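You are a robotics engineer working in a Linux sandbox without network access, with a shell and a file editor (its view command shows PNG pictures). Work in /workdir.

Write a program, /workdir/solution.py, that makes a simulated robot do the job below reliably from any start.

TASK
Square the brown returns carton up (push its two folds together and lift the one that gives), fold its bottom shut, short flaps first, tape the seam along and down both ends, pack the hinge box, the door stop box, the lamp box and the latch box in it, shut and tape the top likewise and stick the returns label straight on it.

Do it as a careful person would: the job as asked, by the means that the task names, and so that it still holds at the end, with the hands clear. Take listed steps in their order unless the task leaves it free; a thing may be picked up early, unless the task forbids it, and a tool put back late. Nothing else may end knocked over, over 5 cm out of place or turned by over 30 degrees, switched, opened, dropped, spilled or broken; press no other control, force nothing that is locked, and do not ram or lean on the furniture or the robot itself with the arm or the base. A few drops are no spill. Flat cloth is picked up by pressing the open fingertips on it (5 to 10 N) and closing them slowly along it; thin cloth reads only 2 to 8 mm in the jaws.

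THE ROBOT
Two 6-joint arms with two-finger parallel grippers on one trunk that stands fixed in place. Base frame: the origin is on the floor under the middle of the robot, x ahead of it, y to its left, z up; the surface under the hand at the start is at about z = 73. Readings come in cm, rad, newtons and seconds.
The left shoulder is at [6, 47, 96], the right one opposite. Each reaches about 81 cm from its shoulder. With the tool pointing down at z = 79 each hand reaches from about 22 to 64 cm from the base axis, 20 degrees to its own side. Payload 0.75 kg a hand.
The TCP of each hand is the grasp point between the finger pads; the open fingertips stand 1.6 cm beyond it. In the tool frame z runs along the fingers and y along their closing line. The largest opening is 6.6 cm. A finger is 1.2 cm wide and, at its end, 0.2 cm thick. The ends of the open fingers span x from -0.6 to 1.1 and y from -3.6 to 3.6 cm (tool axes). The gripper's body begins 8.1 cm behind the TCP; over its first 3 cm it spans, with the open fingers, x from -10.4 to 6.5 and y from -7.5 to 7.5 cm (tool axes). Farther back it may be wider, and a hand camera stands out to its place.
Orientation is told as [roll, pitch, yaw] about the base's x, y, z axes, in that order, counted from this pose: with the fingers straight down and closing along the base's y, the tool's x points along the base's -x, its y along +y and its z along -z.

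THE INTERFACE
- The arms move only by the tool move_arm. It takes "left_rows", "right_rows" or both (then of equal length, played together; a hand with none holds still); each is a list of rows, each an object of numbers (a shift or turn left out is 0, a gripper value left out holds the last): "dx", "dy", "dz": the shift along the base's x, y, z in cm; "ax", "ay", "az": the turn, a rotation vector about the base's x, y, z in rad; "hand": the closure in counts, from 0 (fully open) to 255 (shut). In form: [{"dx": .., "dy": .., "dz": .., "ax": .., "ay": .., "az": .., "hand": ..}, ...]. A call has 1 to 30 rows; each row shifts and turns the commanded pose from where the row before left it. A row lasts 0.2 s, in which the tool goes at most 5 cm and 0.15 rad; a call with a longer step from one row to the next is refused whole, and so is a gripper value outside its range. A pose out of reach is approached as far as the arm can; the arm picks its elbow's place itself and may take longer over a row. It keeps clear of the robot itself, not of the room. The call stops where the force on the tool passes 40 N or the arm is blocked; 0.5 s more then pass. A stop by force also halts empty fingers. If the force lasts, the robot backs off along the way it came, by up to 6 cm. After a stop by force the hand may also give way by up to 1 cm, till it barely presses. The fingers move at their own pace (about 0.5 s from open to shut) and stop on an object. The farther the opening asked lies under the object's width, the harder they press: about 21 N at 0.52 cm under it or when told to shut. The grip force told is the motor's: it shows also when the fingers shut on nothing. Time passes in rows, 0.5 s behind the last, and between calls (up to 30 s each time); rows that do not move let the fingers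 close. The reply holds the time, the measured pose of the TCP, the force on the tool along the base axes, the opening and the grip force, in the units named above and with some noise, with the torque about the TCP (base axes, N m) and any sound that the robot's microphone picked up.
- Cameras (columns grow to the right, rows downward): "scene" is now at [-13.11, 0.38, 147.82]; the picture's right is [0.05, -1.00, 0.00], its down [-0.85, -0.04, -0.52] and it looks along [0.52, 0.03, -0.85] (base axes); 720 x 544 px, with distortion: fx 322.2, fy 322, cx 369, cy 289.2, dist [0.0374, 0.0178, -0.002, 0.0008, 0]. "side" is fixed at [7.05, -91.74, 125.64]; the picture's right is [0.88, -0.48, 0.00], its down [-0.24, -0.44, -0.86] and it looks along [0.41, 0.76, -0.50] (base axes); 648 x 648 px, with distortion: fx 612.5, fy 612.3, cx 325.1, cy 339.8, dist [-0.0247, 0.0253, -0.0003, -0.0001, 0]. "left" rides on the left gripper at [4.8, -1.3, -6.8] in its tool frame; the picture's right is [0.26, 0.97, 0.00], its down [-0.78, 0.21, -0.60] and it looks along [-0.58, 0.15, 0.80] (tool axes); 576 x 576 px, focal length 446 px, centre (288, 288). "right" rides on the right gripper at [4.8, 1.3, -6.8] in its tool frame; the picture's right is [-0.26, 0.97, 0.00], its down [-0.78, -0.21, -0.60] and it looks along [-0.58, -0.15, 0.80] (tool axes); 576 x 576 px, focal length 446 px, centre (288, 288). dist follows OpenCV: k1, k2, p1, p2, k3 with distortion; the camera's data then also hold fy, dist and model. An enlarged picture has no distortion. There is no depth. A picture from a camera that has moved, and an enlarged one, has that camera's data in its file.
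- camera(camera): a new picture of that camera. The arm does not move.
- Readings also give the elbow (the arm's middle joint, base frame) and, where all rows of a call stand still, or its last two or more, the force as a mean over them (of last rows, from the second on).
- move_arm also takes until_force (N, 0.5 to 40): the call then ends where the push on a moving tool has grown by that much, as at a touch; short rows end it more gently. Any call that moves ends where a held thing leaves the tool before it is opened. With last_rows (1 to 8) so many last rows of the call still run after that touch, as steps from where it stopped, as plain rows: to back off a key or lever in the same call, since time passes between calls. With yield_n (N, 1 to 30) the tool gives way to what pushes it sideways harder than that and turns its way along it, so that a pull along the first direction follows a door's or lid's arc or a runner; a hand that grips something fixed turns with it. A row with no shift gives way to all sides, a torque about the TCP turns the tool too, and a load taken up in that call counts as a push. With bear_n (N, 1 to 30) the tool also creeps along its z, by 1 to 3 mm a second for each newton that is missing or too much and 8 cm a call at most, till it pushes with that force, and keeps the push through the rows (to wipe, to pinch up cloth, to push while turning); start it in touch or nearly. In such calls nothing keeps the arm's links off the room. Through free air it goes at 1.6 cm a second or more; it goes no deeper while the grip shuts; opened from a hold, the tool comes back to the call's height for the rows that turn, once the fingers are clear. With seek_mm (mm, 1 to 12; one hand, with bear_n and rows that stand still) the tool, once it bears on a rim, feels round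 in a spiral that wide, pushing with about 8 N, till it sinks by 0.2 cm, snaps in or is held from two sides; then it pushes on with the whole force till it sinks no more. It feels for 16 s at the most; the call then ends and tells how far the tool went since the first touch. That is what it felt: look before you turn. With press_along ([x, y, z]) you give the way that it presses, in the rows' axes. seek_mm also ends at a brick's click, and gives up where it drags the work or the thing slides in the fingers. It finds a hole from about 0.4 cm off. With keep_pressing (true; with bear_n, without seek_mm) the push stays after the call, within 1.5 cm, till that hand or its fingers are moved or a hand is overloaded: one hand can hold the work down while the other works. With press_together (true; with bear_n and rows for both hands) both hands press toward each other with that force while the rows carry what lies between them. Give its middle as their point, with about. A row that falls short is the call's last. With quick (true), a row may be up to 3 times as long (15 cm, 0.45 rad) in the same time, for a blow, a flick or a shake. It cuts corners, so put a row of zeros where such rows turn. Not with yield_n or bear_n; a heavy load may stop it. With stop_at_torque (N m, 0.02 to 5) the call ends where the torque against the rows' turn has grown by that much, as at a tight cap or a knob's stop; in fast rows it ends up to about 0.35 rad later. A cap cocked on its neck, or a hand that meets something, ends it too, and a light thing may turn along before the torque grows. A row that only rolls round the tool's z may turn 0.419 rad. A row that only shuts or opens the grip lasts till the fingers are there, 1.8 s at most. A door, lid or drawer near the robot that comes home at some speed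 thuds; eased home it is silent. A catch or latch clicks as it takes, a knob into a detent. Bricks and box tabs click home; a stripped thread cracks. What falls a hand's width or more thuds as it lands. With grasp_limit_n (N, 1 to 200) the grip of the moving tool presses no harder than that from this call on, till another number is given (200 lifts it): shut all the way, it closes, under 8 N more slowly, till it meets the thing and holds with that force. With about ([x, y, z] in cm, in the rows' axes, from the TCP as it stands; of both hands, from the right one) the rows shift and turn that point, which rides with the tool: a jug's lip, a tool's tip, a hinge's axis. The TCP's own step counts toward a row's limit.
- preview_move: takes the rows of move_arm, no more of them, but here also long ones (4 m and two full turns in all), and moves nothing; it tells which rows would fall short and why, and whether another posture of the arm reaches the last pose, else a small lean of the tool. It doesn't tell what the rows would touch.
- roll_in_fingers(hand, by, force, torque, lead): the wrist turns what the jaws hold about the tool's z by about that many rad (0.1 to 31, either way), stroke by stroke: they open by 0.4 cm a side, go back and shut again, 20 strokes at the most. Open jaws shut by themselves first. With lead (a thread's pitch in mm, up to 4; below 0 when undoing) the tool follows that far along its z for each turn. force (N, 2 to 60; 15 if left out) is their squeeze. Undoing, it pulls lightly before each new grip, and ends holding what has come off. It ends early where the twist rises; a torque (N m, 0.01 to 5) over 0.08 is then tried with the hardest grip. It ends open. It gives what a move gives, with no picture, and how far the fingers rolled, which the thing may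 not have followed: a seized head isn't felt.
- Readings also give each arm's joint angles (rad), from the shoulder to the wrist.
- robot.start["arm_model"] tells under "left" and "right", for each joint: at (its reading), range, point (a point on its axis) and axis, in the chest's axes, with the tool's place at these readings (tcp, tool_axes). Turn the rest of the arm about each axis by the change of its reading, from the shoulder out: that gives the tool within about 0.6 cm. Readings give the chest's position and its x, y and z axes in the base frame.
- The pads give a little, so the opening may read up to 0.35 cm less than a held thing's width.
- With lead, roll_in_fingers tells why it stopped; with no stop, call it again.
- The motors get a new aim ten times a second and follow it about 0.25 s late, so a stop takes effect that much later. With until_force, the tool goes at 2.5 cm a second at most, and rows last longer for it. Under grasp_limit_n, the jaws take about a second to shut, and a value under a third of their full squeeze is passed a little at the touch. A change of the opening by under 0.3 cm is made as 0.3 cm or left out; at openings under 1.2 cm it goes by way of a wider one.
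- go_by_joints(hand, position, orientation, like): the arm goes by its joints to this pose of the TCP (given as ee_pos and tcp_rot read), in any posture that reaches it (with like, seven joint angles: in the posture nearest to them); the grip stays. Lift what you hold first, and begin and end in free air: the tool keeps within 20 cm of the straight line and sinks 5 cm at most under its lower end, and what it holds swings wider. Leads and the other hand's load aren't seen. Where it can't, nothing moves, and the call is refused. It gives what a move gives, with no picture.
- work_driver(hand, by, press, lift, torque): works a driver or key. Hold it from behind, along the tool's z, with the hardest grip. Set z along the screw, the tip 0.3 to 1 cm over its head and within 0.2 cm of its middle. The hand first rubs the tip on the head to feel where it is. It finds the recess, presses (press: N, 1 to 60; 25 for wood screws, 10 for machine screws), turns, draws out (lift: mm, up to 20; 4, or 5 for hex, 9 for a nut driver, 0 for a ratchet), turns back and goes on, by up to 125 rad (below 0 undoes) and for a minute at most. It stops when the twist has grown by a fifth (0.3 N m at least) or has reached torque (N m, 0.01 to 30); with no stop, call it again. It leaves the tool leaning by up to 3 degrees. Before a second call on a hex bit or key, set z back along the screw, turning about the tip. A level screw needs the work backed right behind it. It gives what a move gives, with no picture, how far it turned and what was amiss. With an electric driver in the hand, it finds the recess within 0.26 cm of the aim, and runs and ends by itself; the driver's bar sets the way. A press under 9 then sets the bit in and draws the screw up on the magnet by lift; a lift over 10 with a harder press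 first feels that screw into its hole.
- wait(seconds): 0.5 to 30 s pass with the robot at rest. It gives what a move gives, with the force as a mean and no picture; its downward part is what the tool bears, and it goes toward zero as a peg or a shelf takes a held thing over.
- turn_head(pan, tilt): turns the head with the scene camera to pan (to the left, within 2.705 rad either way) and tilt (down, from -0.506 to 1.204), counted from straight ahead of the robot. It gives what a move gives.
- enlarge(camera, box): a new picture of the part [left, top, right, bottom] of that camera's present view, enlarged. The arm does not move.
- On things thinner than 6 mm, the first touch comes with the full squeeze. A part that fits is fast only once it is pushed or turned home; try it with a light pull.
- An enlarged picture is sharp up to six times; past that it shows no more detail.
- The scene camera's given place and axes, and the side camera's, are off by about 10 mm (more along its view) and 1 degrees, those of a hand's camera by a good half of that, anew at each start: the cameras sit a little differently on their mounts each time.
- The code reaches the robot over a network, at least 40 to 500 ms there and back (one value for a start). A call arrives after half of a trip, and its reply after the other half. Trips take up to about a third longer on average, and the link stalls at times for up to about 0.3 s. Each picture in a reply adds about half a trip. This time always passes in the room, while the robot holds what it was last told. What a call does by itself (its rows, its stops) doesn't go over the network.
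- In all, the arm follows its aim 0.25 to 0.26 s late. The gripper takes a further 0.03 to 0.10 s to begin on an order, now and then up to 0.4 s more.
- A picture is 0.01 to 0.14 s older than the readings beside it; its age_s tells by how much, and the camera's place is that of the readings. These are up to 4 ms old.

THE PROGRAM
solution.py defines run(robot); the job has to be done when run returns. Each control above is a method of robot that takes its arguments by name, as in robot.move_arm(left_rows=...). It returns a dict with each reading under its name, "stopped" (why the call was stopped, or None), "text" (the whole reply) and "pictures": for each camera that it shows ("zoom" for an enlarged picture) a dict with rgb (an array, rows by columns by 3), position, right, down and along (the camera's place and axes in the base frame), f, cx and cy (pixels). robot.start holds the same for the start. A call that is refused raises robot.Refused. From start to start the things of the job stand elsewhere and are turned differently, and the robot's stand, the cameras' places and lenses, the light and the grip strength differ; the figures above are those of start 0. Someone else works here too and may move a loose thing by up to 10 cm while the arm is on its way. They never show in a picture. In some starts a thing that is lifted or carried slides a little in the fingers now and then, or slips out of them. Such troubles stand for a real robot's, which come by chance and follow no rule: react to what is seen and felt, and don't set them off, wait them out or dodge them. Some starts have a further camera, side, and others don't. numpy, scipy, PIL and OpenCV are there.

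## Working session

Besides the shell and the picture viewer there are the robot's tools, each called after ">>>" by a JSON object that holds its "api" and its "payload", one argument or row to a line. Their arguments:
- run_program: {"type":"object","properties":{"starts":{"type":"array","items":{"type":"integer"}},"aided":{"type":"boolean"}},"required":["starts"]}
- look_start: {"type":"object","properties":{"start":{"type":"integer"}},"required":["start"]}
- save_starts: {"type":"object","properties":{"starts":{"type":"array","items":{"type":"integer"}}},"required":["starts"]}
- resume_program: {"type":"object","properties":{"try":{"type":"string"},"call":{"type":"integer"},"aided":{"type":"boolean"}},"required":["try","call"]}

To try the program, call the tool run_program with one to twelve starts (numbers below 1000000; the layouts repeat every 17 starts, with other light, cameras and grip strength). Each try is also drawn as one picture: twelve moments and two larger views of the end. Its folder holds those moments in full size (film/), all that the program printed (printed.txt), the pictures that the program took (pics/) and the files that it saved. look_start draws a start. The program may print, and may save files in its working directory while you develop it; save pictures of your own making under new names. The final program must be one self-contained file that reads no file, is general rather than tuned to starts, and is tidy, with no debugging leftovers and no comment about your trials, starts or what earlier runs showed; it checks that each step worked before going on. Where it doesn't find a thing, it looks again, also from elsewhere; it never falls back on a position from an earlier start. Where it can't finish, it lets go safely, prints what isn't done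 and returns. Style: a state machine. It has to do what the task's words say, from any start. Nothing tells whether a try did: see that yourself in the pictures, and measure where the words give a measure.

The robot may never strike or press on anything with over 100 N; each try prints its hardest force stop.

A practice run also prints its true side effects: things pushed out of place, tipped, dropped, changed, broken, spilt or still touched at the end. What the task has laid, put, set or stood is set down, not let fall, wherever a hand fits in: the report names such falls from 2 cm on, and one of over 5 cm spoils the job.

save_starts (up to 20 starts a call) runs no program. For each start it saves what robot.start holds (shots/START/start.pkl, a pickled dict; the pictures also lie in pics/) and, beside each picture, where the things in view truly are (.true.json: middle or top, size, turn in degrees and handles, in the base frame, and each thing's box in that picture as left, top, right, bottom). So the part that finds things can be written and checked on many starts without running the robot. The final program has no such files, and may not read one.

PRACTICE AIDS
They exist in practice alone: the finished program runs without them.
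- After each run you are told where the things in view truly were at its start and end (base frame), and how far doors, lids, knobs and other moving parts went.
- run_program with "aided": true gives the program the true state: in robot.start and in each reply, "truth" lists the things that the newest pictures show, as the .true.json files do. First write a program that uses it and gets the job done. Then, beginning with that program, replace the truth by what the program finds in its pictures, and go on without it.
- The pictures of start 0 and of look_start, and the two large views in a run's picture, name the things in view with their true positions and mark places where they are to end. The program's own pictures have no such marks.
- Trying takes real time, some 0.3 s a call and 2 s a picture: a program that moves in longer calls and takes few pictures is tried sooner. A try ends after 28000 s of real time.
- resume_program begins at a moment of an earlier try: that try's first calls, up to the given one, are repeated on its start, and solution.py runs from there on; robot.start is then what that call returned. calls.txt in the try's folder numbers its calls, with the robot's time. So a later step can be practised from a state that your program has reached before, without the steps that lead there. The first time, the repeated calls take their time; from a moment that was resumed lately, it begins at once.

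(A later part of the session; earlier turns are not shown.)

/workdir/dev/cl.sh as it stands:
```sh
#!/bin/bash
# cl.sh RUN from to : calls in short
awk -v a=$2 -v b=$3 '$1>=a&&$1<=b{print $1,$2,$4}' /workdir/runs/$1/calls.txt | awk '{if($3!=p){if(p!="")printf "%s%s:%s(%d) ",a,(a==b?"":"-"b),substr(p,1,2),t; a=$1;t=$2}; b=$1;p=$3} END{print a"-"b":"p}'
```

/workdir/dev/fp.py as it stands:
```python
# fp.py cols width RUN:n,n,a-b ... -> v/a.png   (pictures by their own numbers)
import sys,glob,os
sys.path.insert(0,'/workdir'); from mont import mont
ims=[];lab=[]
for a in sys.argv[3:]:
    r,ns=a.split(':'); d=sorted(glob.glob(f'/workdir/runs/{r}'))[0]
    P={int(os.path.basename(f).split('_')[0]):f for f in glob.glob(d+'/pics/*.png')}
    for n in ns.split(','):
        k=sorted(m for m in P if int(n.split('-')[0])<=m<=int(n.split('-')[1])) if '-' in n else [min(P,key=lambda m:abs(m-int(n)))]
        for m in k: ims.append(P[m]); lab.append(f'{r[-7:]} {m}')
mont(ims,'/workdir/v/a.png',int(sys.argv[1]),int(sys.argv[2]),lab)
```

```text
truly, at the end (base frame, cm): brown returns carton middle [35.5, -25.7, 86.6], turned -46.0 degrees; hinge box middle [41.2, 13.1, 74.9], turned 75.0 degrees; brown returns carton inside top [41.7, -19.7, 91.1], turned -46.0 degrees; door stop box middle [43.9, 23.0, 75.4], turned 75.0 degrees; lamp box middle [33.7, 15.2, 76.3], turned 75.0 degrees; latch box middle [36.2, 25.1, 75.1], turned 75.0 degrees; returns label middle [58.4, 6.0, 80.5], turned -90.0 degrees; brown returns carton front bottom flap middle [38.6, -22.7, 91.7], turned to 90.2 degrees (shut 90.0, open 0.0); blue tape gun middle [48.2, -61.2, 75.9], turned 3.0 degrees; brown returns carton right bottom flap middle [47.2, -25.4, 91.3], turned to 90.0 degrees (shut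 90.0, open 0.0); brown returns carton right wall middle [50.2, -28.5, 86.6], turned to 89.8 degrees (shut 90.0, open 0.0); brown returns carton front top flap middle [35.3, -25.8, 77.3], turned to -2.9 degrees (shut 90.0, open 0.0); brown returns carton right top flap middle [50.1, -28.5, 77.6], turned to 0.6 degrees (shut 90.0, open 0.0); brown returns carton left bottom flap middle [36.3, -14.0, 91.3], turned to 90.0 degrees (shut 90.0, open 0.0); brown returns carton back bottom flap middle [44.9, -16.7, 91.7], turned to 90.3 degrees (shut 90.0, open 0.0); spares tray middle [38.7, 19.2, 73.6], turned 75.0 degrees
truly, parts that move: brown returns carton left bottom flap turns from 90 (shut) to 0 (open) degrees: 0 at the start, -0.2 to 104.1 on the way, 90 at the end; brown returns carton front bottom flap turns from 90 (shut) to 0 (open) degrees: 0 at the start, -0.6 to 90.3 on the way, 90.2 at the end; brown returns carton left wall turns from 90 (shut) to 0 (open) degrees: 2 at the start, 2 to 135 on the way, 89.8 at the end; brown returns carton back bottom flap turns from 90 (shut) to 0 (open) degrees: 0 at the start, -26.6 to 90.6 on the way, 90.3 at the end; brown returns carton right bottom flap turns from 90 (shut) to 0 (open) degrees: -0 at the start, -0 to 160.7 on the way, 90 at the end; brown returns carton back wall turns from 90 (shut) to 0 (open) degrees: 178 at the start, 45 to 178 on the way, 90.2 at the end; brown returns carton left top flap turns from 90 (shut) to 0 (open) degrees: 0 at the start, -2.1 to 0 on the way, -1.3 at the end; brown returns carton front top flap turns from 90 (shut) to 0 (open) degrees: 0 at the start, -3.1 to 3.9 on the way, -2.9 at the end
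tape_left_end: the tape has not caught on the wall
tape_right_end: the tape has not caught on the wall
check_tape: the right arm has no posture for [ 57. -35.  97.]
check_tape: the right arm has no posture for [ 57. -35.  97.]
check_tape: the right arm has no posture for [ 57. -35.  97.]
check_tape: the right arm has no posture for [ 57. -35.  97.]
check_tape: the right arm has no posture for [ 57. -35.  97.]
check_tape: the right arm has no posture for [ 57. -35.  97.]
check_tape: the right arm has no posture for [ 57. -35.  97.]
check_tape: the right arm has no posture for [ 57. -35.  97.]
check_tape: the right arm has no posture for [ 57. -35.  97.]
check_tape: the right arm has no posture for [ 57. -35.  97.]
check_tape: the right arm has no posture for [ 57. -35.  97.]
check_tape: the right arm has no posture for [ 57. -35.  97.]
check_tape: the right arm has no posture for [ 57. -35.  97.]
check_tape: the right arm has no posture for [ 57. -35.  97.]
check_tape: the right arm has no posture for [ 57. -35.  97.]
Not done: squaring the carton up and shutting and taping its bottom; turning it over; packing the boxes; shutting and taping its top; sticking the label on.

start 67: the program ran to its end; ended at 2052 s after 1685 calls; force stops 0; side effects: none; picture: runs/117_start67/film.png
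truly, at the start (base frame, cm): brown returns carton middle [44.1, -11.3, 73.2], turned -76.0 degrees; hinge box middle [45.2, 33.6, 74.9], turned -175.0 degrees; brown returns carton inside top [39.7, -12.4, 81.8], turned -76.0 degrees; door stop box middle [35.0, 32.8, 75.4], turned -175.0 degrees; lamp box middle [45.8, 25.8, 76.3], turned -175.0 degrees; latch box middle [35.7, 24.8, 75.1], turned -175.0 degrees; returns label middle [58.5, 22.5, 80.5], turned -106.0 degrees; brown returns carton left bottom flap middle [34.5, -10.0, 73.9], turned to 0.0 degrees (shut 90.0, open 0.0); brown returns carton front bottom flap middle [34.9, -13.5, 73.2], turned to 0.0 degrees (shut 90.0, open 0.0); brown returns carton left wall middle [43.2, -7.9, 73.9], turned to 2.0 degrees (shut 90.0, open 0.0); spares tray middle [40.3, 29.2, 73.6], turned -175.0 degrees; brown returns carton back bottom flap middle [38.9, -30.0, 74.2], turned to 0.0 degrees (shut 90.0, open 0.0); brown returns carton left top flap middle [52.0, -5.8, 73.9], turned to 0.0 degrees (shut 90.0, open 0.0); brown returns carton front top flap middle [53.2, -9.1, 73.2], turned to 0.0 degrees (shut 90.0, open 0.0); brown returns carton back wall middle [48.0, -27.8, 74.2], turned to 178.0 degrees (shut 90.0, open 0.0); brown returns carton right bottom flap middle [40.1, -33.4, 73.5], turned to -0.0 degrees (shut 90.0, open 0.0)
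truly, at the end (base frame, cm): hinge box middle [41.0, -20.3, 75.0], turned 122.0 degrees; brown returns carton inside top [38.6, -21.2, 73.8], turned -57.0 degrees; door stop box middle [37.3, -14.4, 75.7], turned -58.0 degrees; lamp box middle [32.0, -17.7, 76.6], turned 123.0 degrees; latch box middle [35.8, -23.8, 75.2], turned -55.0 degrees; returns label middle [34.7, -22.8, 83.5], turned -147.0 degrees; brown returns carton right top flap middle [42.8, -27.9, 82.9], turned to 90.0 degrees (shut 90.0, open 0.0); brown returns carton back top flap middle [35.0, -23.7, 83.3], turned to 90.2 degrees (shut 90.0, open 0.0); blue tape gun middle [49.1, -46.6, 75.9], turned 11.0 degrees; brown returns carton back wall middle [31.3, -26.0, 78.2], turned to 90.5 degrees (shut 90.0, open 0.0); brown returns carton right wall middle [45.2, -31.5, 78.2], turned to 89.5 degrees (shut 90.0, open 0.0); spares tray middle [40.3, 29.2, 73.6], turned -175.0 degrees; brown returns carton right bottom flap middle [42.8, -27.9, 73.5], turned to 89.7 degrees (shut 90.0, open 0.0); brown returns carton back bottom flap middle [35.0, -23.7, 73.2], turned to 90.0 degrees (shut 90.0, open 0.0); brown returns carton front top flap middle [42.2, -18.8, 83.3], turned to 90.2 degrees (shut 90.0, open 0.0); brown returns carton left top flap middle [34.4, -14.6, 82.9], turned to 90.0 degrees (shut 90.0, open 0.0)
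truly, parts that move: brown returns carton left bottom flap turns from 90 (shut) to 0 (open) degrees: 0 at the start, 0 to 107.8 on the way, 89.7 at the end; brown returns carton front bottom flap turns from 90 (shut) to 0 (open) degrees: 0 at the start, 0 to 90.3 on the way, 90 at the end; brown returns carton left wall turns from 90 (shut) to 0 (open) degrees: 2 at the start, 2 to 135 on the way, 89.5 at the end; brown returns carton back bottom flap turns from 90 (shut) to 0 (open) degrees: 0 at the start, -14.6 to 90.3 on the way, 90 at the end; brown returns carton left top flap turns from 90 (shut) to 0 (open) degrees: 0 at the start, -1.4 to 101.3 on the way, 90 at the end; brown returns carton front top flap turns from 90 (shut) to 0 (open) degrees: 0 at the start, -3.5 to 90.5 on the way, 90.2 at the end; brown returns carton back wall turns from 90 (shut) to 0 (open) degrees: 178 at the start, 45 to 178 on the way, 90.5 at the end; brown returns carton right bottom flap turns from 90 (shut) to 0 (open) degrees: -0 at the start, -0.1 to 156.3 on the way, 89.7 at the end
open_up: the carton has not opened
tape_right_end: the tape has not caught on the wall
check_long_flaps: the long flaps are not shut
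check_long_flaps: the long flaps are not shut
check_long_flaps: the long flaps are not shut
set_upright: the upper flap is not in the fingers
fold_short_flaps: the right flap does not give
lay_label: a move ended early: left hand out of reach, approached as far as the arm can: row 7 (row 7: joint 6 at its end (1 is at the shoulder); short by 0.6 cm and 0.017 rad)
```

```bash
cd /workdir; head -8 runs/117_start62/printed.txt | cut -c1-200; ls runs/117_start62/pics | wc -l; dev/cl.sh 117_start62 150 300
```

```text
fold_far_flap: the carton does not stand as it should
recover: the left arm was stopped on its way: stopped (left hand): the force on the tool passed its limit at 46 N (the readings are from after the stop); the commanded pose is now the measured one
recover: the left arm was stopped on its way: stopped (left hand): the force on the tool passed its limit at 45 N (the readings are from after the stop); the commanded pose is now the measured one
recover: the left arm was stopped on its way: stopped (left hand): the force on the tool passed its limit at 45 N (the readings are from after the stop); the commanded pose is now the measured one
recover: the left arm was stopped on its way: stopped (left hand): the force on the tool passed its limit at 46 N (the readings are from after the stop); the commanded pose is now the measured one
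recover: the left arm was stopped on its way: stopped (left hand): the force on the tool passed its limit at 46 N (the readings are from after the stop); the commanded pose is now the measured one
recover: the left arm was stopped on its way: stopped (left hand): the force on the tool passed its limit at 46 N (the readings are from after the stop); the commanded pose is now the measured one
recover: the left arm was stopped on its way: stopped (left hand): the force on the tool passed its limit at 45 N (the readings are from after the stop); the commanded pose is now the measured one
132
150-153:mo(223) 154:en(234) 155-156:go(236) 157:mo(239) 158-159:go(241) 160:en(243) 161-165:mo(245) 166-167:go(252) 168-171:mo(256) 172:wa(266) 173:en(267) 174-178:mo(268) 179:go(274) 180-183:mo(275) 184:wa(285) 185:en(286) 186-191:mo(288) 192:wa(297) 193:en(297) 194:mo(300) 195-198:go(302) 199:en(308) 200:mo(310) 201-202:go(312) 203:en(314) 204-209:mo(316) 210:en(328) 211-212:go(331) 213:mo(334) 214-215:go(336) 216:en(338) 217-220:mo(340) 221:wa(348) 222:en(348) 223-226:mo(349) 227-228:go(355) 229-232:mo(359) 233:wa(369) 234:en(370) 235:mo(372) 236-239:go(374) 240:en(380) 241:mo(382) 242-243:go(384) 244:en(386) 245-253:mo(388) 254:en(397) 255:mo(399) 256:go(401) 257-263:mo(402) 264-265:go(414) 266:en(415) 267:mo(417) 268-269:go(419) 270-276:mo(422) 277-278:go(432) 279:en(434) 280-282:mo(436) 283-300:go_by_joints
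```

View /workdir/runs/117_start62/film.png

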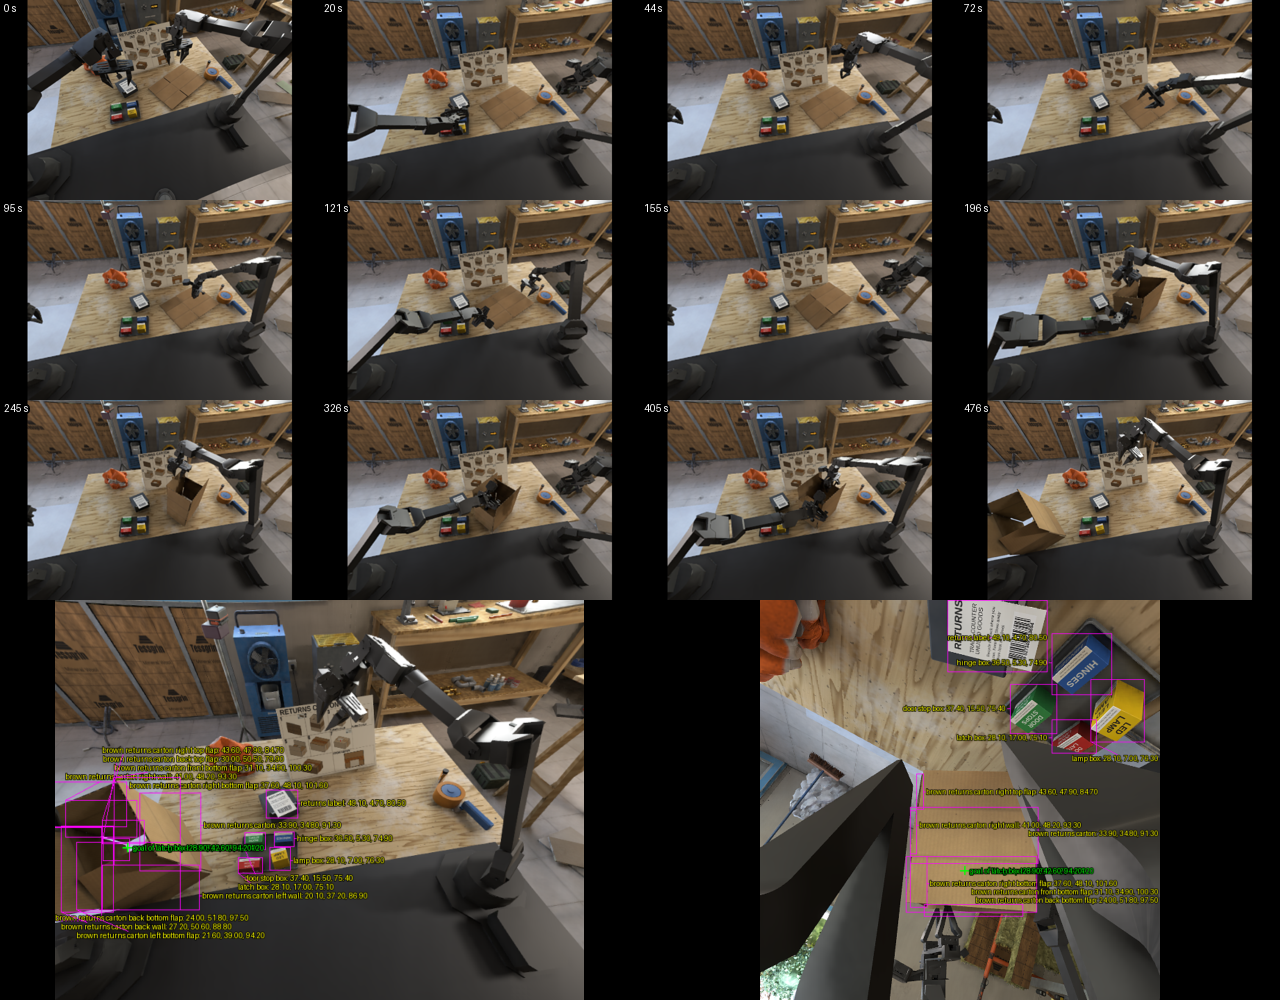

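```bash
cd /workdir; ls runs/117_start62/pics | grep png | tail -12 | tr '\n' ' '; sed -n '/^class Shutting/,/^GUN_GRASP/p' src/e_job.py
```

```text
228_zoom.png 235_zoom.png 239_zoom.png 247_zoom.png 253_zoom.png 260_zoom.png 273_zoom.png 279_zoom.png 284_zoom.png 294_zoom.png 307_zoom.png 321_zoom.png class Shutting(Work):
    """Folds the flaps at the upper end; the left hand ends up holding them down."""

    def spread_flap(self):
        """Bends a long flap outward that leans in, where it bars the way of the boxes and of the short flaps."""
        arms, carton = self.arms, self.carton
        angle, self.spread = -self.spread, min(self.spread + 5, 30)
        side, bent = (NEAR, carton.but(near=angle)) if carton.near > carton.far else (FAR, carton.but(far=angle))
        pinch = self.flap_pinch(carton, 0, 0, side)
        out = self.flap_pinch(bent, 0, -0.8 * angle if side == NEAR else 0.4 * angle, side)
        arms.grip(RIGHT, 4)
        self.travel(RIGHT, [raised(RIGHT, pinch, 5), pinch, out])
        self.unmoved()
        arms.reach(right=pinch)
        if arms.grip(RIGHT, 0) < 0.05:
            raise Trouble("the long flap is not in the fingers")
        arms.glide(right=[Push(pinch, -8 * Z), Push(out, -8 * Z)], step=0.4, rest=4)
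        arms.grip(RIGHT, 4)
        arms.rise(RIGHT, 6)
        self.carton = bent.toward(carton, 0.4)
        self.park(RIGHT)
        return self.at_open_end

    def edge_press(self, hand, angle):
        """A hand's fingers with their lower edges on the free edge of its short flap."""
        flap = self.carton.but(**{hand: angle}).flap(LEFT_END if hand == LEFT else RIGHT_END)
        R = tool(self.carton.yaw, 56) if hand == LEFT else tool(self.carton.yaw + 180, 50)
        return placing((1.16, 0, 0.1), flap.at((0, FLAP / 2, 0)), R)

    def fold_short_flaps(self):
        """Presses each short flap over by its edge, as a push on its face would only slide the carton away."""
        arms, carton = self.arms, self.look(place=5, yaw=10, corner=5, flaps=25)
        if not carton.lies_at(self.home, 2.8, 8) or self.is_skewed(83):
            self.park()
            return self.take_far_flap
        creased = min(carton.left, carton.right) > 30
        if max(carton.near, carton.far) > (8 if creased else self.lean):
            return self.spread_flap
        if creased:
            return self.hold_left_flap
        hand, now = (RIGHT, carton.right) if carton.right <= 30 else (LEFT, carton.left)
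        start = self.edge_press(hand, now)
        way = [a for a in np.linspace(now, 92, 12)[1:] if a < 60 or reaches(hand, self.edge_press(hand, a))]
        arms.grip(hand, JAW)
        self.travel(hand, [start.shifted(4 * Z), start, self.edge_press(hand, way[-1])])
        self.unmoved()
        arms.reach(**{hand: start.shifted(0.8 * Z)})
        lower = arms.press(hand, start, -7 * Z).p - start.p
        if arms.move(**{hand: [Push(self.edge_press(hand, a).shifted(lower), -(7 + a / 50) * Z) for a in way]},
                     step=0.7, until_force=25):
            self.lean -= 2
            raise Trouble(f"the {hand} flap does not give")
        arms.glide(**{hand: [self.edge_press(hand, a).shifted(up * Z) for a, up in ((60, 1.5), (40, 2), (25, 5))]})
        self.carton = carton.but(**{hand: 50})
        return self.fold_short_flaps

    def left_finger(self, s, t, z):
        """The open left hand with its near fingertip at t across the lid and its far one at s along it.

        It points askew to the carton, which keeps the wrist from being straight.
        """
        skew = np.clip(-39 - self.carton.yaw, 0, 32)
        return tip(self.carton.lid.at((s + JAW * sin(skew), t, z)), tool(self.carton.yaw + skew, 58), -1)

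    def cage(self, angle, t=-10.2, down=0.0, inward=0.0):
        """One left finger on the left flap, and the other one outside the near wall."""
        carton = self.carton.but(left=angle)
        s, _, z = carton.lid.local(carton.flap(LEFT_END).at((0, 0.4, 0.6)))
        pose = tip(carton.lid.at((s, t, z)), tool(carton.yaw, 52), -1)
        return Push(pose, inward * carton.m - down * Z, pose.at((0, 2, 1.6)))

    def hold_left_flap(self):
        arms, carton = self.arms, self.carton
        first = self.cage(carton.left - 10).pose
        arms.grip(LEFT, JAW)
        self.travel(LEFT, [first.back(7), first, self.cage(95).pose])
        self.unmoved()
        arms.reach(left=first.back(5))
        arms.reach(left=first)
        arms.track(LEFT, [self.cage(carton.left + f * (95 - carton.left), down=2 + 3 * f) for f in (0.3, 0.65, 1)], 0.3)
        self.carton = carton.but(left=95)
        if self.look(place=2, yaw=5, corner=3, flaps=15).left < 83:
            raise Trouble("the left flap is not held down")
        return self.crease_right_flap

    def crease_right_flap(self):
        """Pinches the right flap toward its wall, so that it springs back no further than level."""
        arms, carton = self.arms, self.carton
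        above, low, astride = (tip(carton.lid.at((s, 0, z)), tool(carton.yaw + 180, 5, 90))
                               for s, z in ((10.5, 9), (10.5, -2.85), (11.5, -2.85)))
        arms.grip(RIGHT, JAW)
        self.travel(RIGHT, [raised(RIGHT, above, 0), low])
        arms.reach(right=above.shifted(-3 * Z))
        arms.glide(right=[Push(low, -4 * Z), Push(astride, -2 * Z)], step=1.5)
        for opening in (1.7, 1.1, JAW):
            arms.grip(RIGHT, opening)
        arms.glide(right=astride.shifted(9 * Z), step=3)
        self.carton = carton.but(right=88)
        return self.fold_far_flap

    def right_finger(self, s, t, z, lean=-11):
        """The shut right fingers at a point of the lid; they lean to reach beyond the far flap, or to clear the near one."""
        return tip(self.carton.lid.at((s, t, z)), turn(self.carton.e, lean) @ tool(self.carton.yaw + 180, 17))

    def fold_far_flap(self):
        """The right hand pushes the far flap shut while the left one keeps the carton from sliding."""
        arms, carton = self.arms, self.carton
        behind = max(carton.lid.local(carton.flap(FAR).at((0, FLAP / 2, 0)))[1], 8.7) + 2.4
        s = next((s for s in (-4.5, -3, -1.5) if reaches(RIGHT, self.right_finger(s, behind + 1.5, 6.3, 16))), 0)
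        arms.grip(RIGHT, 0)
        self.travel(RIGHT, [self.right_finger(s, behind + 1.5, 6.3, 16), self.right_finger(s, 2.4, 0.2)])
        carton = self.look(place=2, yaw=5, corner=3, flaps=12)
        if carton.right < 82:
            return self.crease_right_flap
        m = carton.m
        arms.bias[LEFT] *= 0.5
        arms.reach(self.cage(97, -9.1, 3), self.right_finger(s, behind, 5.5, 14), step=1)
        way = ((9, 5.5, 1, 0), (7, 5.3, 3, 1), (5, 4.8, 4, 3), (2.8, 3.3, 3, 6), (2.4, 1.5, 1, 7))
        arms.glide([self.cage(97, -9.1, 3, inward) for _, _, inward, _ in way],
                   [Push(self.right_finger(s, t, z, 2 * t - 10), -inward * m - down * Z) for t, z, inward, down in way],
                   step=1)
        arms.glide(self.cage(97, -9.1, 2), Push(self.right_finger(s, 2.4, 0.2), -12 * Z), step=1)
        arms.glide(left=[self.cage(92, -10.2), self.cage(60).pose, self.left_finger(-9, -10.4, 6)])
        self.carton = carton.but(far=88, left=88)
        if self.look(place=3, yaw=8, corner=3, flaps=15).far < 75:
            raise Trouble("the far flap has not folded")
        return self.fold_near_flap

    def press_far_flap(self, shift=np.zeros(3)):
        """Presses the half-open far flap shut with the right fingertips, which may then draw the carton along."""
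        above, down = self.right_finger(-2, 3.5, 8), self.right_finger(-2, 2.4, 0.2)
        self.arms.grip(RIGHT, 0)
        self.travel(RIGHT, [above, down, down.shifted(shift)])
        self.unmoved()
        self.arms.glide(right=[Push(down, -12 * Z), Push(down.shifted(shift), -12 * Z)], step=0.8)

    def bring_home(self):
        """Pushes the carton, whose far flap is folded, to its place, or draws it there if it stands too far out."""
        now, goal = self.carton, self.carton.at_place_of(self.home)
        shift = goal.pose.p - now.pose.p
        if shift @ now.m > -2.5 or abs(goal.yaw - now.yaw) > 12:
            return self.shove(goal)
        self.press_far_flap(shift)
        self.arms.rise(RIGHT, 9)
        self.carton = goal.but(yaw=now.yaw)
        self.park(RIGHT)

    def hold_far_flap(self):
        """Presses the half-open far flap shut again, and brings the left hand before the near one."""
        arms = self.arms
        if not self.look(place=5, yaw=10).lies_at(self.home, 3.5, 9):
            self.bring_home()
            return self.hold_far_flap
        self.press_far_flap()
        self.carton = self.carton.but(far=88, left=88, right=88)
        arms.grip(LEFT, JAW)
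        self.travel(LEFT, [self.left_finger(-9, -10.8, 12), self.left_finger(-9, -10.8, 6)])
        return self.fold_near_flap

    def fold_near_flap(self):
        """The left hand pushes the near flap shut, and ends with a finger on each long flap."""
        arms, m = self.arms, self.carton.m
        s = min(self.carton.lid.local(arms.pose(RIGHT).p)[0] - 5, -6.5)
        way = ((-8, 5.5, 2, 0), (-6.5, 5.2, 4, 1), (-5, 4.5, 4, 3), (-3.8, 3.4, 2, 5), (-3.3, 2.0, 0, 7))
        arms.reach(left=self.left_finger(s, -10, 5.8))
        arms.track(LEFT, [Push(self.left_finger(s, t, z), inward * m - down * Z) for t, z, inward, down in way], tries=1)
        arms.bias[LEFT] *= 0.5
        arms.glide(left=Push(self.left_finger(s, -3.3, 0.6), -15 * Z), step=1)
        arms.rise(RIGHT, 10)
        self.carton = self.carton.but(near=88, far=88)
        self.park(RIGHT)
        return self.check_long_flaps

    def check_long_flaps(self):
        carton = self.look(place=2, yaw=6, corner=3, flaps=15)
        if min(carton.near, carton.far) < 82:
            raise Trouble("the long flaps are not shut")
        if self.can_tape() and abs(carton.lid.local(self.arms.pose(LEFT).at(1.6 * Z))[1]) < 1.9:
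            return self.fetch_gun
        self.arms.rise(LEFT, 9)
        self.carton = carton.but(near=55, far=55)
        return self.hold_long_flaps

    def hold_long_flaps(self):
        """Presses the half-open long flaps shut with the left hand, once the carton stands where it can be taped."""
        arms, carton = self.arms, self.look(place=5, yaw=10, corner=3, flaps=20)
        if not self.can_tape():
            self.park()
            self.bring_home()
            return self.hold_long_flaps
        above, down = (self.left_finger(-9.5, -3.3, z) for z in (8, 0.6))
        arms.grip(LEFT, JAW)
        self.travel(LEFT, [above, down])
        self.unmoved()
        arms.reach(left=above.toward(down, 0.35))
        arms.glide(left=Push(down, -15 * Z), step=0.8)
        arms.settle(LEFT, tolerance=0.6, free=Z)
        self.carton = carton.but(near=88, far=88)
        return self.check_long_flaps


GUN_GRASP = Pose(np.array([4.8, 0, -0.4]), tool(0, 35, 180))
```

```bash
cd /workdir; N=$(ls runs/117_start62/pics | grep png | tail -1 | cut -c1-3); N=$((10#$N)); python3 dev/fp.py 4 400 117_start62:$((N-11))-$N
```

```text
(no output)
```

View /workdir/v/a.png

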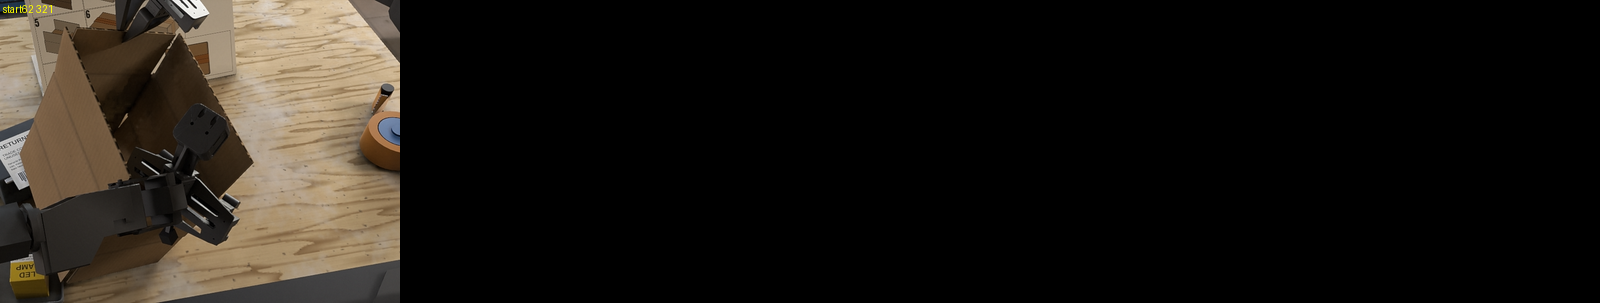

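```bash
cd /workdir; python3 dev/fp.py 4 400 117_start62:247,253,260,273,279,284,294,307,321; ls runs/117_start62/film | tr '\n' ' '
```

```text
00_0s.png 01_20s.png 02_44s.png 03_72s.png 04_95s.png 05_121s.png 06_155s.png 07_196s.png 08_245s.png 09_326s.png 10_405s.png 11_476s.png 
```

View /workdir/v/a.png

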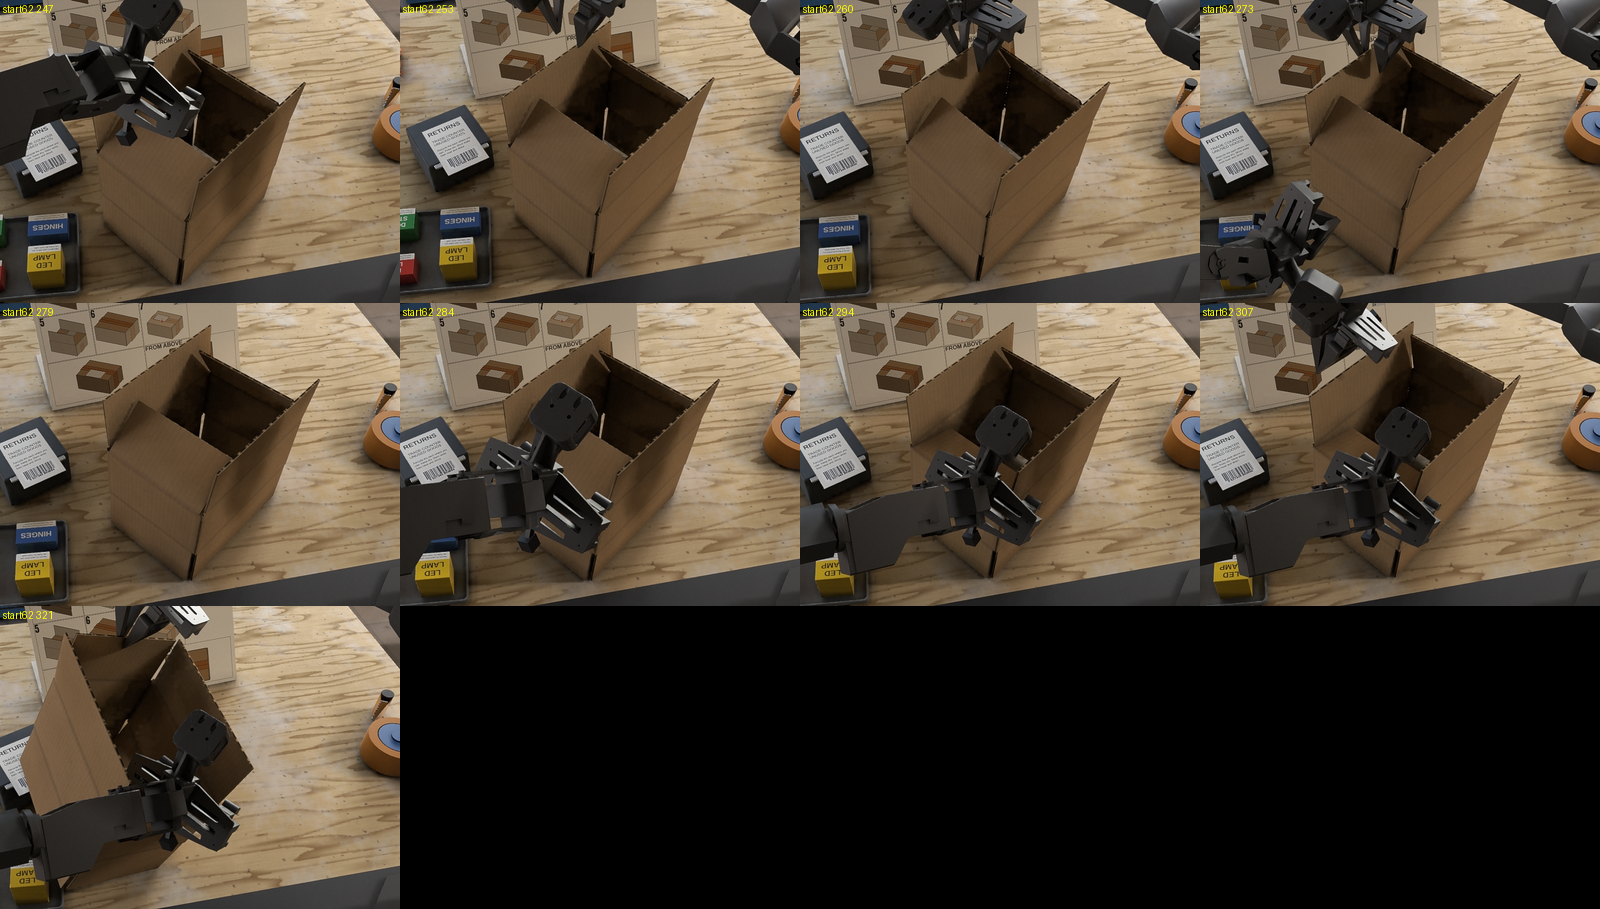

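```bash
cd /workdir; sed -n '/    def tape_right_end/,/    def put_gun_back/p' src/e_job.py; sed -n '/    def check_tape/,$p' src/e_job.py; sed -n '/^class Turning/,/^class Packing/p' src/f_job.py; ls runs/117_start60/pics | grep "right.png" | tr '\n' ' '; echo; ls runs/117_start60/pics | grep "zoom.png" | tail -150 | cut -d_ -f1 | tr '\n' ' '
```

```text
    def tape_right_end(self):
        """Starts the tape low on the right wall and draws it up, over the edge and along the first part of the seam."""
        arms = self.arms
        self.travel(RIGHT, [self.roller(*stop).pose for stop in TAPE_WAY], gently=True)
        before = self.look(place=1, yaw=3, corner=1, flaps=2)
        for gap, droop in ((3, 8), (1.5, 2.5)):
            self.check_gun(droop)
            arms.reach(right=self.roller(TAPE_END + gap, -3.5, 70))
        self.brace()
        depth = self.rub_wall(1, 70, 0.5, (-3.5, -TAPE_DROP))
        depth = self.rub_wall(1, 70, depth + 0.2, (-TAPE_DROP, -3, 0))
        over = [self.roller(TAPE_END - min(depth, 1.5), TAPE_TOP + 1.2, 70), self.roller(11, TAPE_TOP + 1.2, 72)]
        arms.glide(right=over, step=0.6)
        if not self.look(place=2, yaw=4, corner=1, flaps=2).lies_at(before, 4, 10):
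            raise Trouble("the tape gun has pushed the carton away")
        self.check_gun()
        arms.reach(right=self.roller(10.8, TAPE_TOP + 1.2, 72), step=0.8)
        self.roll_along((10.8, 72), (7, 74), (3, 76))
        self.look(place=2, yaw=4, corner=1, flaps=2)
        return self.tape_left_end

    def steadying(self, s, t, skew, tilt, roll):
        return tip(self.carton.lid.at((s, t, 0.3)), tool(self.carton.yaw - skew, tilt, roll))

    def steady(self, other):
        """Moves the left fingertips onto the far flap, clear of the other arm, and presses the carton down."""
        arms, carton = self.arms, self.carton
        spots = itertools.product((-6, -8, -10), (5.8, 7), (50, 35, 65), (55, 65, 45, 75), (-90, 0, 90))
        blocks = self.others()

        def room(how):
            pose = self.steadying(*how)
            return min(arms.room(LEFT, [pose.shifted(4 * Z), pose], blocks, 0, other),
                       arms.room(LEFT, [pose.shifted(Z)], carton.blocks(), 0) + 1)

        how = self.best("steady the carton", [how for how in spots if reaches(LEFT, self.steadying(*how))], room,
                        lambda how: (how[1] - 5.8) / 4 + abs(how[3] - 55) / 60 + abs(how[4]) / 300, 1.4)
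        spot = self.steadying(*how)
        arms.rise(LEFT, 5)
        arms.grip(LEFT, 0)
        self.travel(LEFT, [spot.shifted(4 * Z), spot])
        arms.reach(left=spot.shifted(Z))
        self.bearing = ONE_TIP if how[4] else TWO_TIPS
        arms.press(LEFT, spot, -0.75 * self.bearing * Z)

    def tape_left_end(self):
        """Draws the tape along the rest of the seam, round the left edge and down the left wall."""
        arms = self.arms
        self.steady(arms.swept(RIGHT, [self.roller(*stop).pose for stop in TAPE_WAY[4:] + TAPE_AWAY]))
        self.look(place=2, yaw=4, corner=1, flaps=2)
        self.check_gun()
        top = self.roll_along((3, 76), (-2, 84), (-7, 92), (-11.8, 100))
        arms.glide(right=[self.roller(-12, top + 1, 105), self.roller(-12.5, top + 1.2, 150)], twist=0.07)
        self.check_gun()
        arms.reach(right=[self.roller(-TAPE_END - 1, z, 150) for z in (top, -0.8)], step=1)
        depth = self.rub_wall(-1, 150, 0.3, (-0.5, -2.5))
        self.rub_wall(-1, 150, depth + 0.3, (-1.5, -TAPE_DROP))
        self.carton, self.taped = self.carton.but(near=89, far=89), True
        arms.glide(right=[self.roller(*stop) for stop in TAPE_AWAY], step=1.5)
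        arms.glide(left=arms.goal[LEFT].pose, step=0.5)
        arms.rise(LEFT, 6)
        self.park(LEFT)
        return self.return_gun

    def put_gun_back(self):
    def check_tape(self):
        """Looks along the seam and at the left wall from the head, and at the right wall with the right hand."""
        arms, carton = self.arms, self.look(place=3, yaw=8)
        viewpoint = tip(carton.lid.at((LONG / 2 + 9, 0, 4)), tool(carton.yaw + 180, 25))
        self.travel(RIGHT, viewpoint)
        right_end = self.eyes.taped_end(carton)
        self.park(RIGHT)
        self.taped, self.errands = False, 0
        if not (right_end and self.eyes.taped_seam(carton)):
            raise Trouble("the tape has a gap")
        self.stage += 1
        return self.peel_label if self.stage == LABELLING else self.lay_on_side
class Turning(Work):
    """Turns the taped carton over in two quarter turns."""

    def end_hold(self, hand, twist, gap=0.0):
        """A hand's fingertips square on its end wall, in the frame between the two hands."""
        sign, az = (-1, 0) if hand == LEFT else (1, 180)
        return tip(sign * (LONG / 2 + CARD + gap) * X, turn(X, twist) @ tool(az, 84))

    def lying(self, carton):
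        return carton.but(x=PINCH_X, roll=-90)

    def quarter_turn(self, carton):
        """The frames between the hands from where the carton stands to where it lies."""
        start, end = carton.lid @ SQUEEZE, self.lying(carton).lid @ SQUEEZE
        return [start] + [start.toward(end, f).shifted(6 * Z) for f in np.linspace(0, 1, 7)] + [end]

    def best_twist(self, hand, way):
        """The room that a hand has on the way in its best twist, and that twist."""
        blocks, best = self.others(), (-99, 0)
        for twist in (75, 90, 45, 0, -30):
            poses = [way[0] @ self.end_hold(hand, twist, 3)] + [f @ self.end_hold(hand, twist) for f in way]
            best = max(best, (self.arms.room(hand, poses + [poses[-1].back(3)], blocks, 4), twist))
            if best[0] > 1.5:
                break
        return best

    def turning_room(self, carton):
        way = self.quarter_turn(carton)
        rim = way[0].local(outline(carton.blocks()))
        return min(gap_between(np.concatenate([f.at(rim) for f in way]), self.others() + FURNITURE[1:]),
                   *(self.best_twist(hand, way)[0] for hand in HANDS))

    def lay_on_side(self):
        """Both hands take the carton between them and lay it down with its open end toward the robot."""
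        arms, carton = self.arms, self.look(place=5, yaw=10)
        places = [carton.but(x=43.5, y=self.home.y + aside, yaw=yaw) for yaw in (-86, -92) for aside in (2, -1, 5)]
        goal = self.best("turn the carton", places, self.turning_room, enough=1.3)
        if self.turning_room(carton) < min(self.turning_room(goal), 1.3) - 0.7 and not carton.lies_at(goal, 1, 3):
            self.shove(goal)
            return self.lay_on_side
        way = self.quarter_turn(carton)
        twist = {hand: self.best_twist(hand, way)[1] for hand in HANDS}
        for hand in HANDS:
            arms.grip(hand, 4)
            self.travel(hand, [way[0] @ self.end_hold(hand, twist[hand], 3)]
                        + [f @ self.end_hold(hand, twist[hand]) for f in way])
        self.unmoved()
        way = self.quarter_turn(self.carton)
        arms.reach(**{hand: way[0] @ self.end_hold(hand, twist[hand], 0.8) for hand in HANDS})
        arms.carry_between([way[0]] * 9, 7)
        if abs(norm(arms.pose(LEFT).p - arms.pose(RIGHT).p) - LONG - 2 * CARD - 3.2) > 1.8:
            raise Trouble("the carton is not between the hands")
        arms.carry_between(way[:1] + between(way[0], way[1:-1], 0.8, 0.09), 7)
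        self.carton, self.stage = self.lying(self.carton).turned_over(), PACKING
        down = Pose(level(arms.middle(), way[-1].p[2] - 0.7), way[-1].R)
        arms.carry_between([Pose(arms.middle(), down.R).toward(down, f) for f in np.linspace(0, 1, 12)], 7)
        arms.glide(**{hand: arms.pose(hand).back(4) for hand in HANDS})
        self.park()
        return self.set_upright

    def lift_by_flap(self, carton, skew, roll):
        """The right hand's way from before the upper flap of the lying carton to where it has stood the carton up."""
        def edge(c):
            return Pose(c.flap(FAR).at((0, FLAP / 2, 0)), c.pose.R)

        stood = carton.but(roll=0, far=0).at_place_of(self.home)
        start, end = edge(carton), edge(stood)
        pinch = tip(start.p + 2.6 * carton.m, tool(carton.yaw + 90 + skew, 90, roll))
        held = start.inverse() @ pinch.turned(carton.e, -15, pinch.p)
        turning = [(start.toward(end, f), edge(carton.toward(stood, f)).p[2]) for f in np.linspace(0.15, 1, 7)]
        hang = [Pose(level(pose.p, height + 2.8), pose.R) @ held for pose, height in turning]
        return [(start @ held).back(5), start @ held] + hang + [end @ held]

    def best_lift(self, carton):
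        blocks, best = self.others(), (-99, None)
        for skew, roll in itertools.product((-15, -30, 0, -45), (-90, 90)):
            way = self.lift_by_flap(carton, skew, roll)
            best = max(best, (self.arms.room(RIGHT, way, blocks, 4) - 1, way), key=lambda b: b[0])
            if best[0] > 1.5:
                break
        return best

    def set_upright(self):
        """Pinches the upper flap, lets the carton hang by it and sets it down with its open end up."""
        arms, carton = self.arms, self.look(place=5, yaw=10, roll=15, flaps=10)
        if abs(carton.roll - 90) > 20:
            raise Trouble("the carton does not lie on its side")
        room, way = self.best_lift(carton)
        if room < -1.8:
            raise Trouble("there is no room to stand the carton up")
        arms.grip(RIGHT, 4)
        self.travel(RIGHT, way)
        self.unmoved()
        arms.reach(right=way[1])
        if arms.grip(RIGHT, 0) < 0.05:
            raise Trouble("the upper flap is not in the fingers")
        arms.glide(right=way[2:-1], step=1.5, twist=0.07)
        arms.reach(right=way[-1], step=0.7)
        self.carton = carton.but(roll=0).at_place_of(self.home)
        arms.grip(RIGHT, 4)
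        arms.rise(RIGHT, 6)
        self.park(RIGHT)
        if abs(self.look(place=4, yaw=10, roll=10, flaps=15).roll) > 10:
            raise Trouble("the carton does not stand upright")
        return self.pack


SLOTS = ((0.7, 1, 5), (-6.6, 1, 28), (-6.6, -1, 28), (0.7, -1, 5))
SLOT_ROLL, BOX_GRIP = 16, 10


class Packing(Work):
000_right.png 046_right.png 051_right.png 056_right.png 061_right.png 066_right.png 070_right.png 1084_right.png 1181_right.png 1273_right.png 389_right.png 460_right.png 483_right.png 510_right.png 527_right.png 553_right.png 578_right.png 606_right.png 625_right.png 792_right.png 888_right.png 986_right.png 
234 243 257 264 282 284 290 294 298 304 305 309 322 323 325 333 334 340 342 343 352 353 357 359 361 364 378 385 386 392 394 398 404 411 421 427 435 436 437 455 456 470 486 487 505 506 518 530 531 548 549 564 581 582 601 602 616 629 632 638 641 645 651 655 663 667 679 692 700 716 717 721 733 734 737 743 744 749 751 752 759 760 763 765 767 769 781 788 789 795 796 797 798 799 800 804 809 810 814 826 827 829 835 836 841 843 844 852 853 856 858 860 862 876 884 885 891 892 893 894 895 896 900 904 905 909 917 918 920 930 931 938 940 941 948 949 952 954 956 958 973 982 983 989 990 991 992 993 994 998 
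```

```bash
cd /workdir; python3 dev/fp.py 6 270 117_start60:389,792,888,986,1084,1181,1273,394,796,892,990,1277; ls runs/117_start60/pics | grep "zoom.png" | cut -d_ -f1 | sort -n | tail -32 | tr '\n' ' '
```

```text
1186 1187 1188 1189 1193 1197 1198 1202 1214 1215 1217 1224 1225 1230 1232 1233 1240 1241 1245 1247 1249 1251 1262 1269 1270 1276 1277 1278 1290 1297 1342 1343 
```

View /workdir/v/a.png

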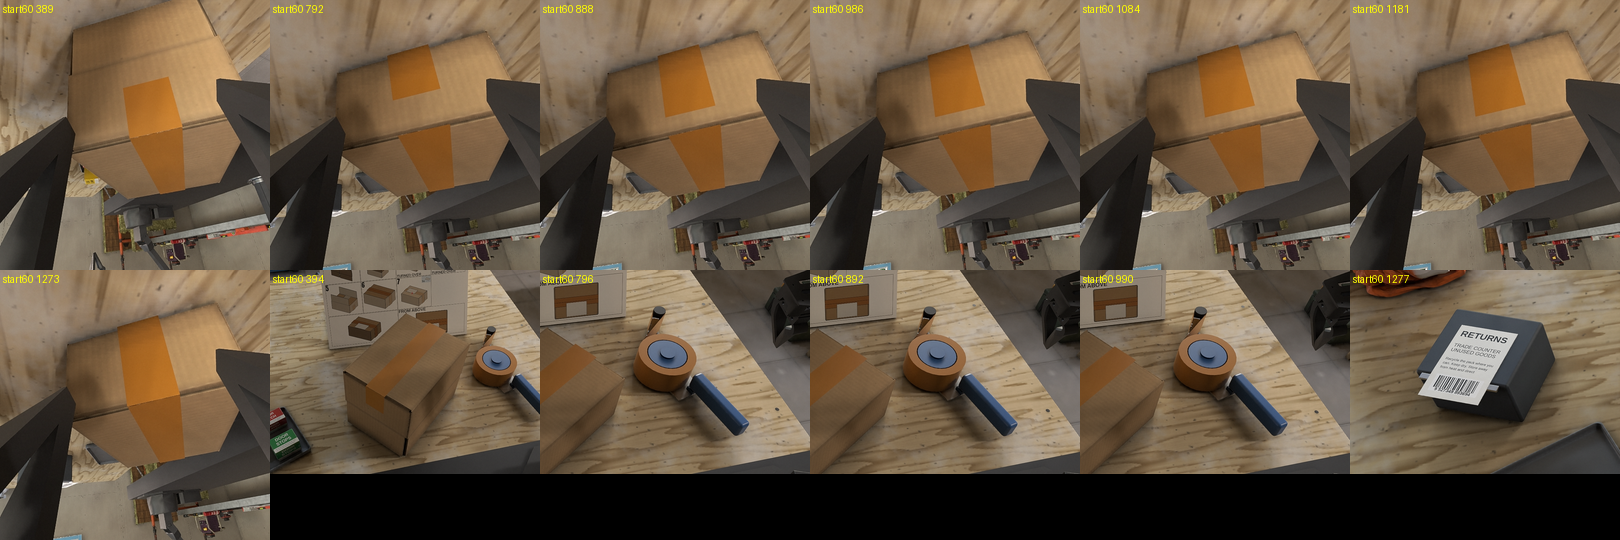

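```bash
cd /workdir; dev/cl.sh 117_start66 250 470; ls runs/117_start66/pics | grep "zoom.png" | cut -d_ -f1 | sort -n | awk '$1>270 && $1<500' | tr '\n' ' '; echo; ls runs/113_start41/pics runs/113_start42/pics | grep "right.png" | sort -n | awk -F_ '$1>100' | tr '\n' ' '
```

```text
250:en(319) 251-257:mo(320) 258-259:en(336) 260:mo(338) 261:en(338) 262-268:mo(339) 269-270:en(350) 271-275:mo(352) 276:en(357) 277:mo(359) 278-279:en(359) 280-281:mo(361) 282-283:go(364) 284-286:mo(367) 287-288:en(369) 289-290:mo(371) 291:en(374) 292:mo(377) 293:en(377) 294:mo(381) 295:en(381) 296:mo(384) 297:en(384) 298-303:mo(386) 304:en(396) 305:mo(400) 306:en(400) 307:mo(404) 308:en(404) 309:mo(408) 310:en(408) 311-313:mo(412) 314:go(428) 315-317:mo(437) 318:en(446) 319-323:mo(448) 324-325:go(456) 326-335:en(457) 336:mo(463) 337-338:go(465) 339:en(467) 340-343:mo(468) 344-345:en(472) 346:mo(473) 347-348:go(475) 349:en(476) 350-356:mo(477) 357-358:en(495) 359:mo(497) 360:en(497) 361-364:mo(498) 365:en(504) 366:mo(507) 367:en(507) 368:mo(509) 369:en(510) 370:mo(512) 371:en(512) 372-374:mo(515) 375-376:go(529) 377-378:mo(537) 379:en(540) 380-385:mo(541) 386-387:go(550) 388-397:en(552) 398:mo(558) 399-400:go(560) 401:en(561) 402-405:mo(563) 406-407:en(566) 408:mo(568) 409-410:go(570) 411:en(571) 412-419:mo(573) 420-421:en(592) 422:mo(594) 423:en(594) 424-428:mo(595) 429-430:en(605) 431-434:mo(606) 435:en(611) 436:mo(613) 437-438:en(613) 439-440:mo(615) 441-442:go(618) 443-447:mo(621) 448-449:en(625) 450-451:mo(627) 452:en(630) 453:mo(633) 454:en(633) 455:mo(637) 456:en(637) 457:mo(640) 458:en(640) 459-466:mo(642) 467:go(662) 468-469:mo(669) 470-470:enlarge
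271 275 281 282 286 295 296 298 307 308 314 316 317 326 327 330 332 334 336 344 346 348 350 360 368 369 370 371 373 374 375 376 377 378 382 387 388 392 401 402 404 409 411 413 415 424 434 435 436 437 438 439 440 441 442 443 447 452 453 458 467 468 470 477 478 483 485 486 496 497 
394_right.png 421_right.png 499_right.png 503_right.png 520_right.png 549_right.png 573_right.png 590_right.png 600_right.png 610_right.png 618_right.png 638_right.png 647_right.png 659_right.png 666_right.png 667_right.png 701_right.png 715_right.png 736_right.png 769_right.png 789_right.png 946_right.png 963_right.png 1051_right.png 1143_right.png 
```

```bash
cd /workdir; python3 dev/fp.py 5 320 117_start66:326,327,330,332,334,336,344,346,348,350,360,368,411,413,415,424,434,470,496,497; cp v/a.png v/b.png; ls runs/113_start41/pics | grep "right.png" | sort -n | awk -F_ '$1>100' | tr '\n' ' '; echo;  ls runs/113_start42/pics | grep "right.png" | sort -n | awk -F_ '$1>100' | tr '\n' ' '
```

```text
394_right.png 503_right.png 590_right.png 610_right.png 638_right.png 659_right.png 667_right.png 701_right.png 715_right.png 736_right.png 769_right.png 789_right.png 963_right.png 1051_right.png 1143_right.png 
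421_right.png 499_right.png 520_right.png 549_right.png 573_right.png 600_right.png 618_right.png 647_right.png 666_right.png 946_right.png 
```

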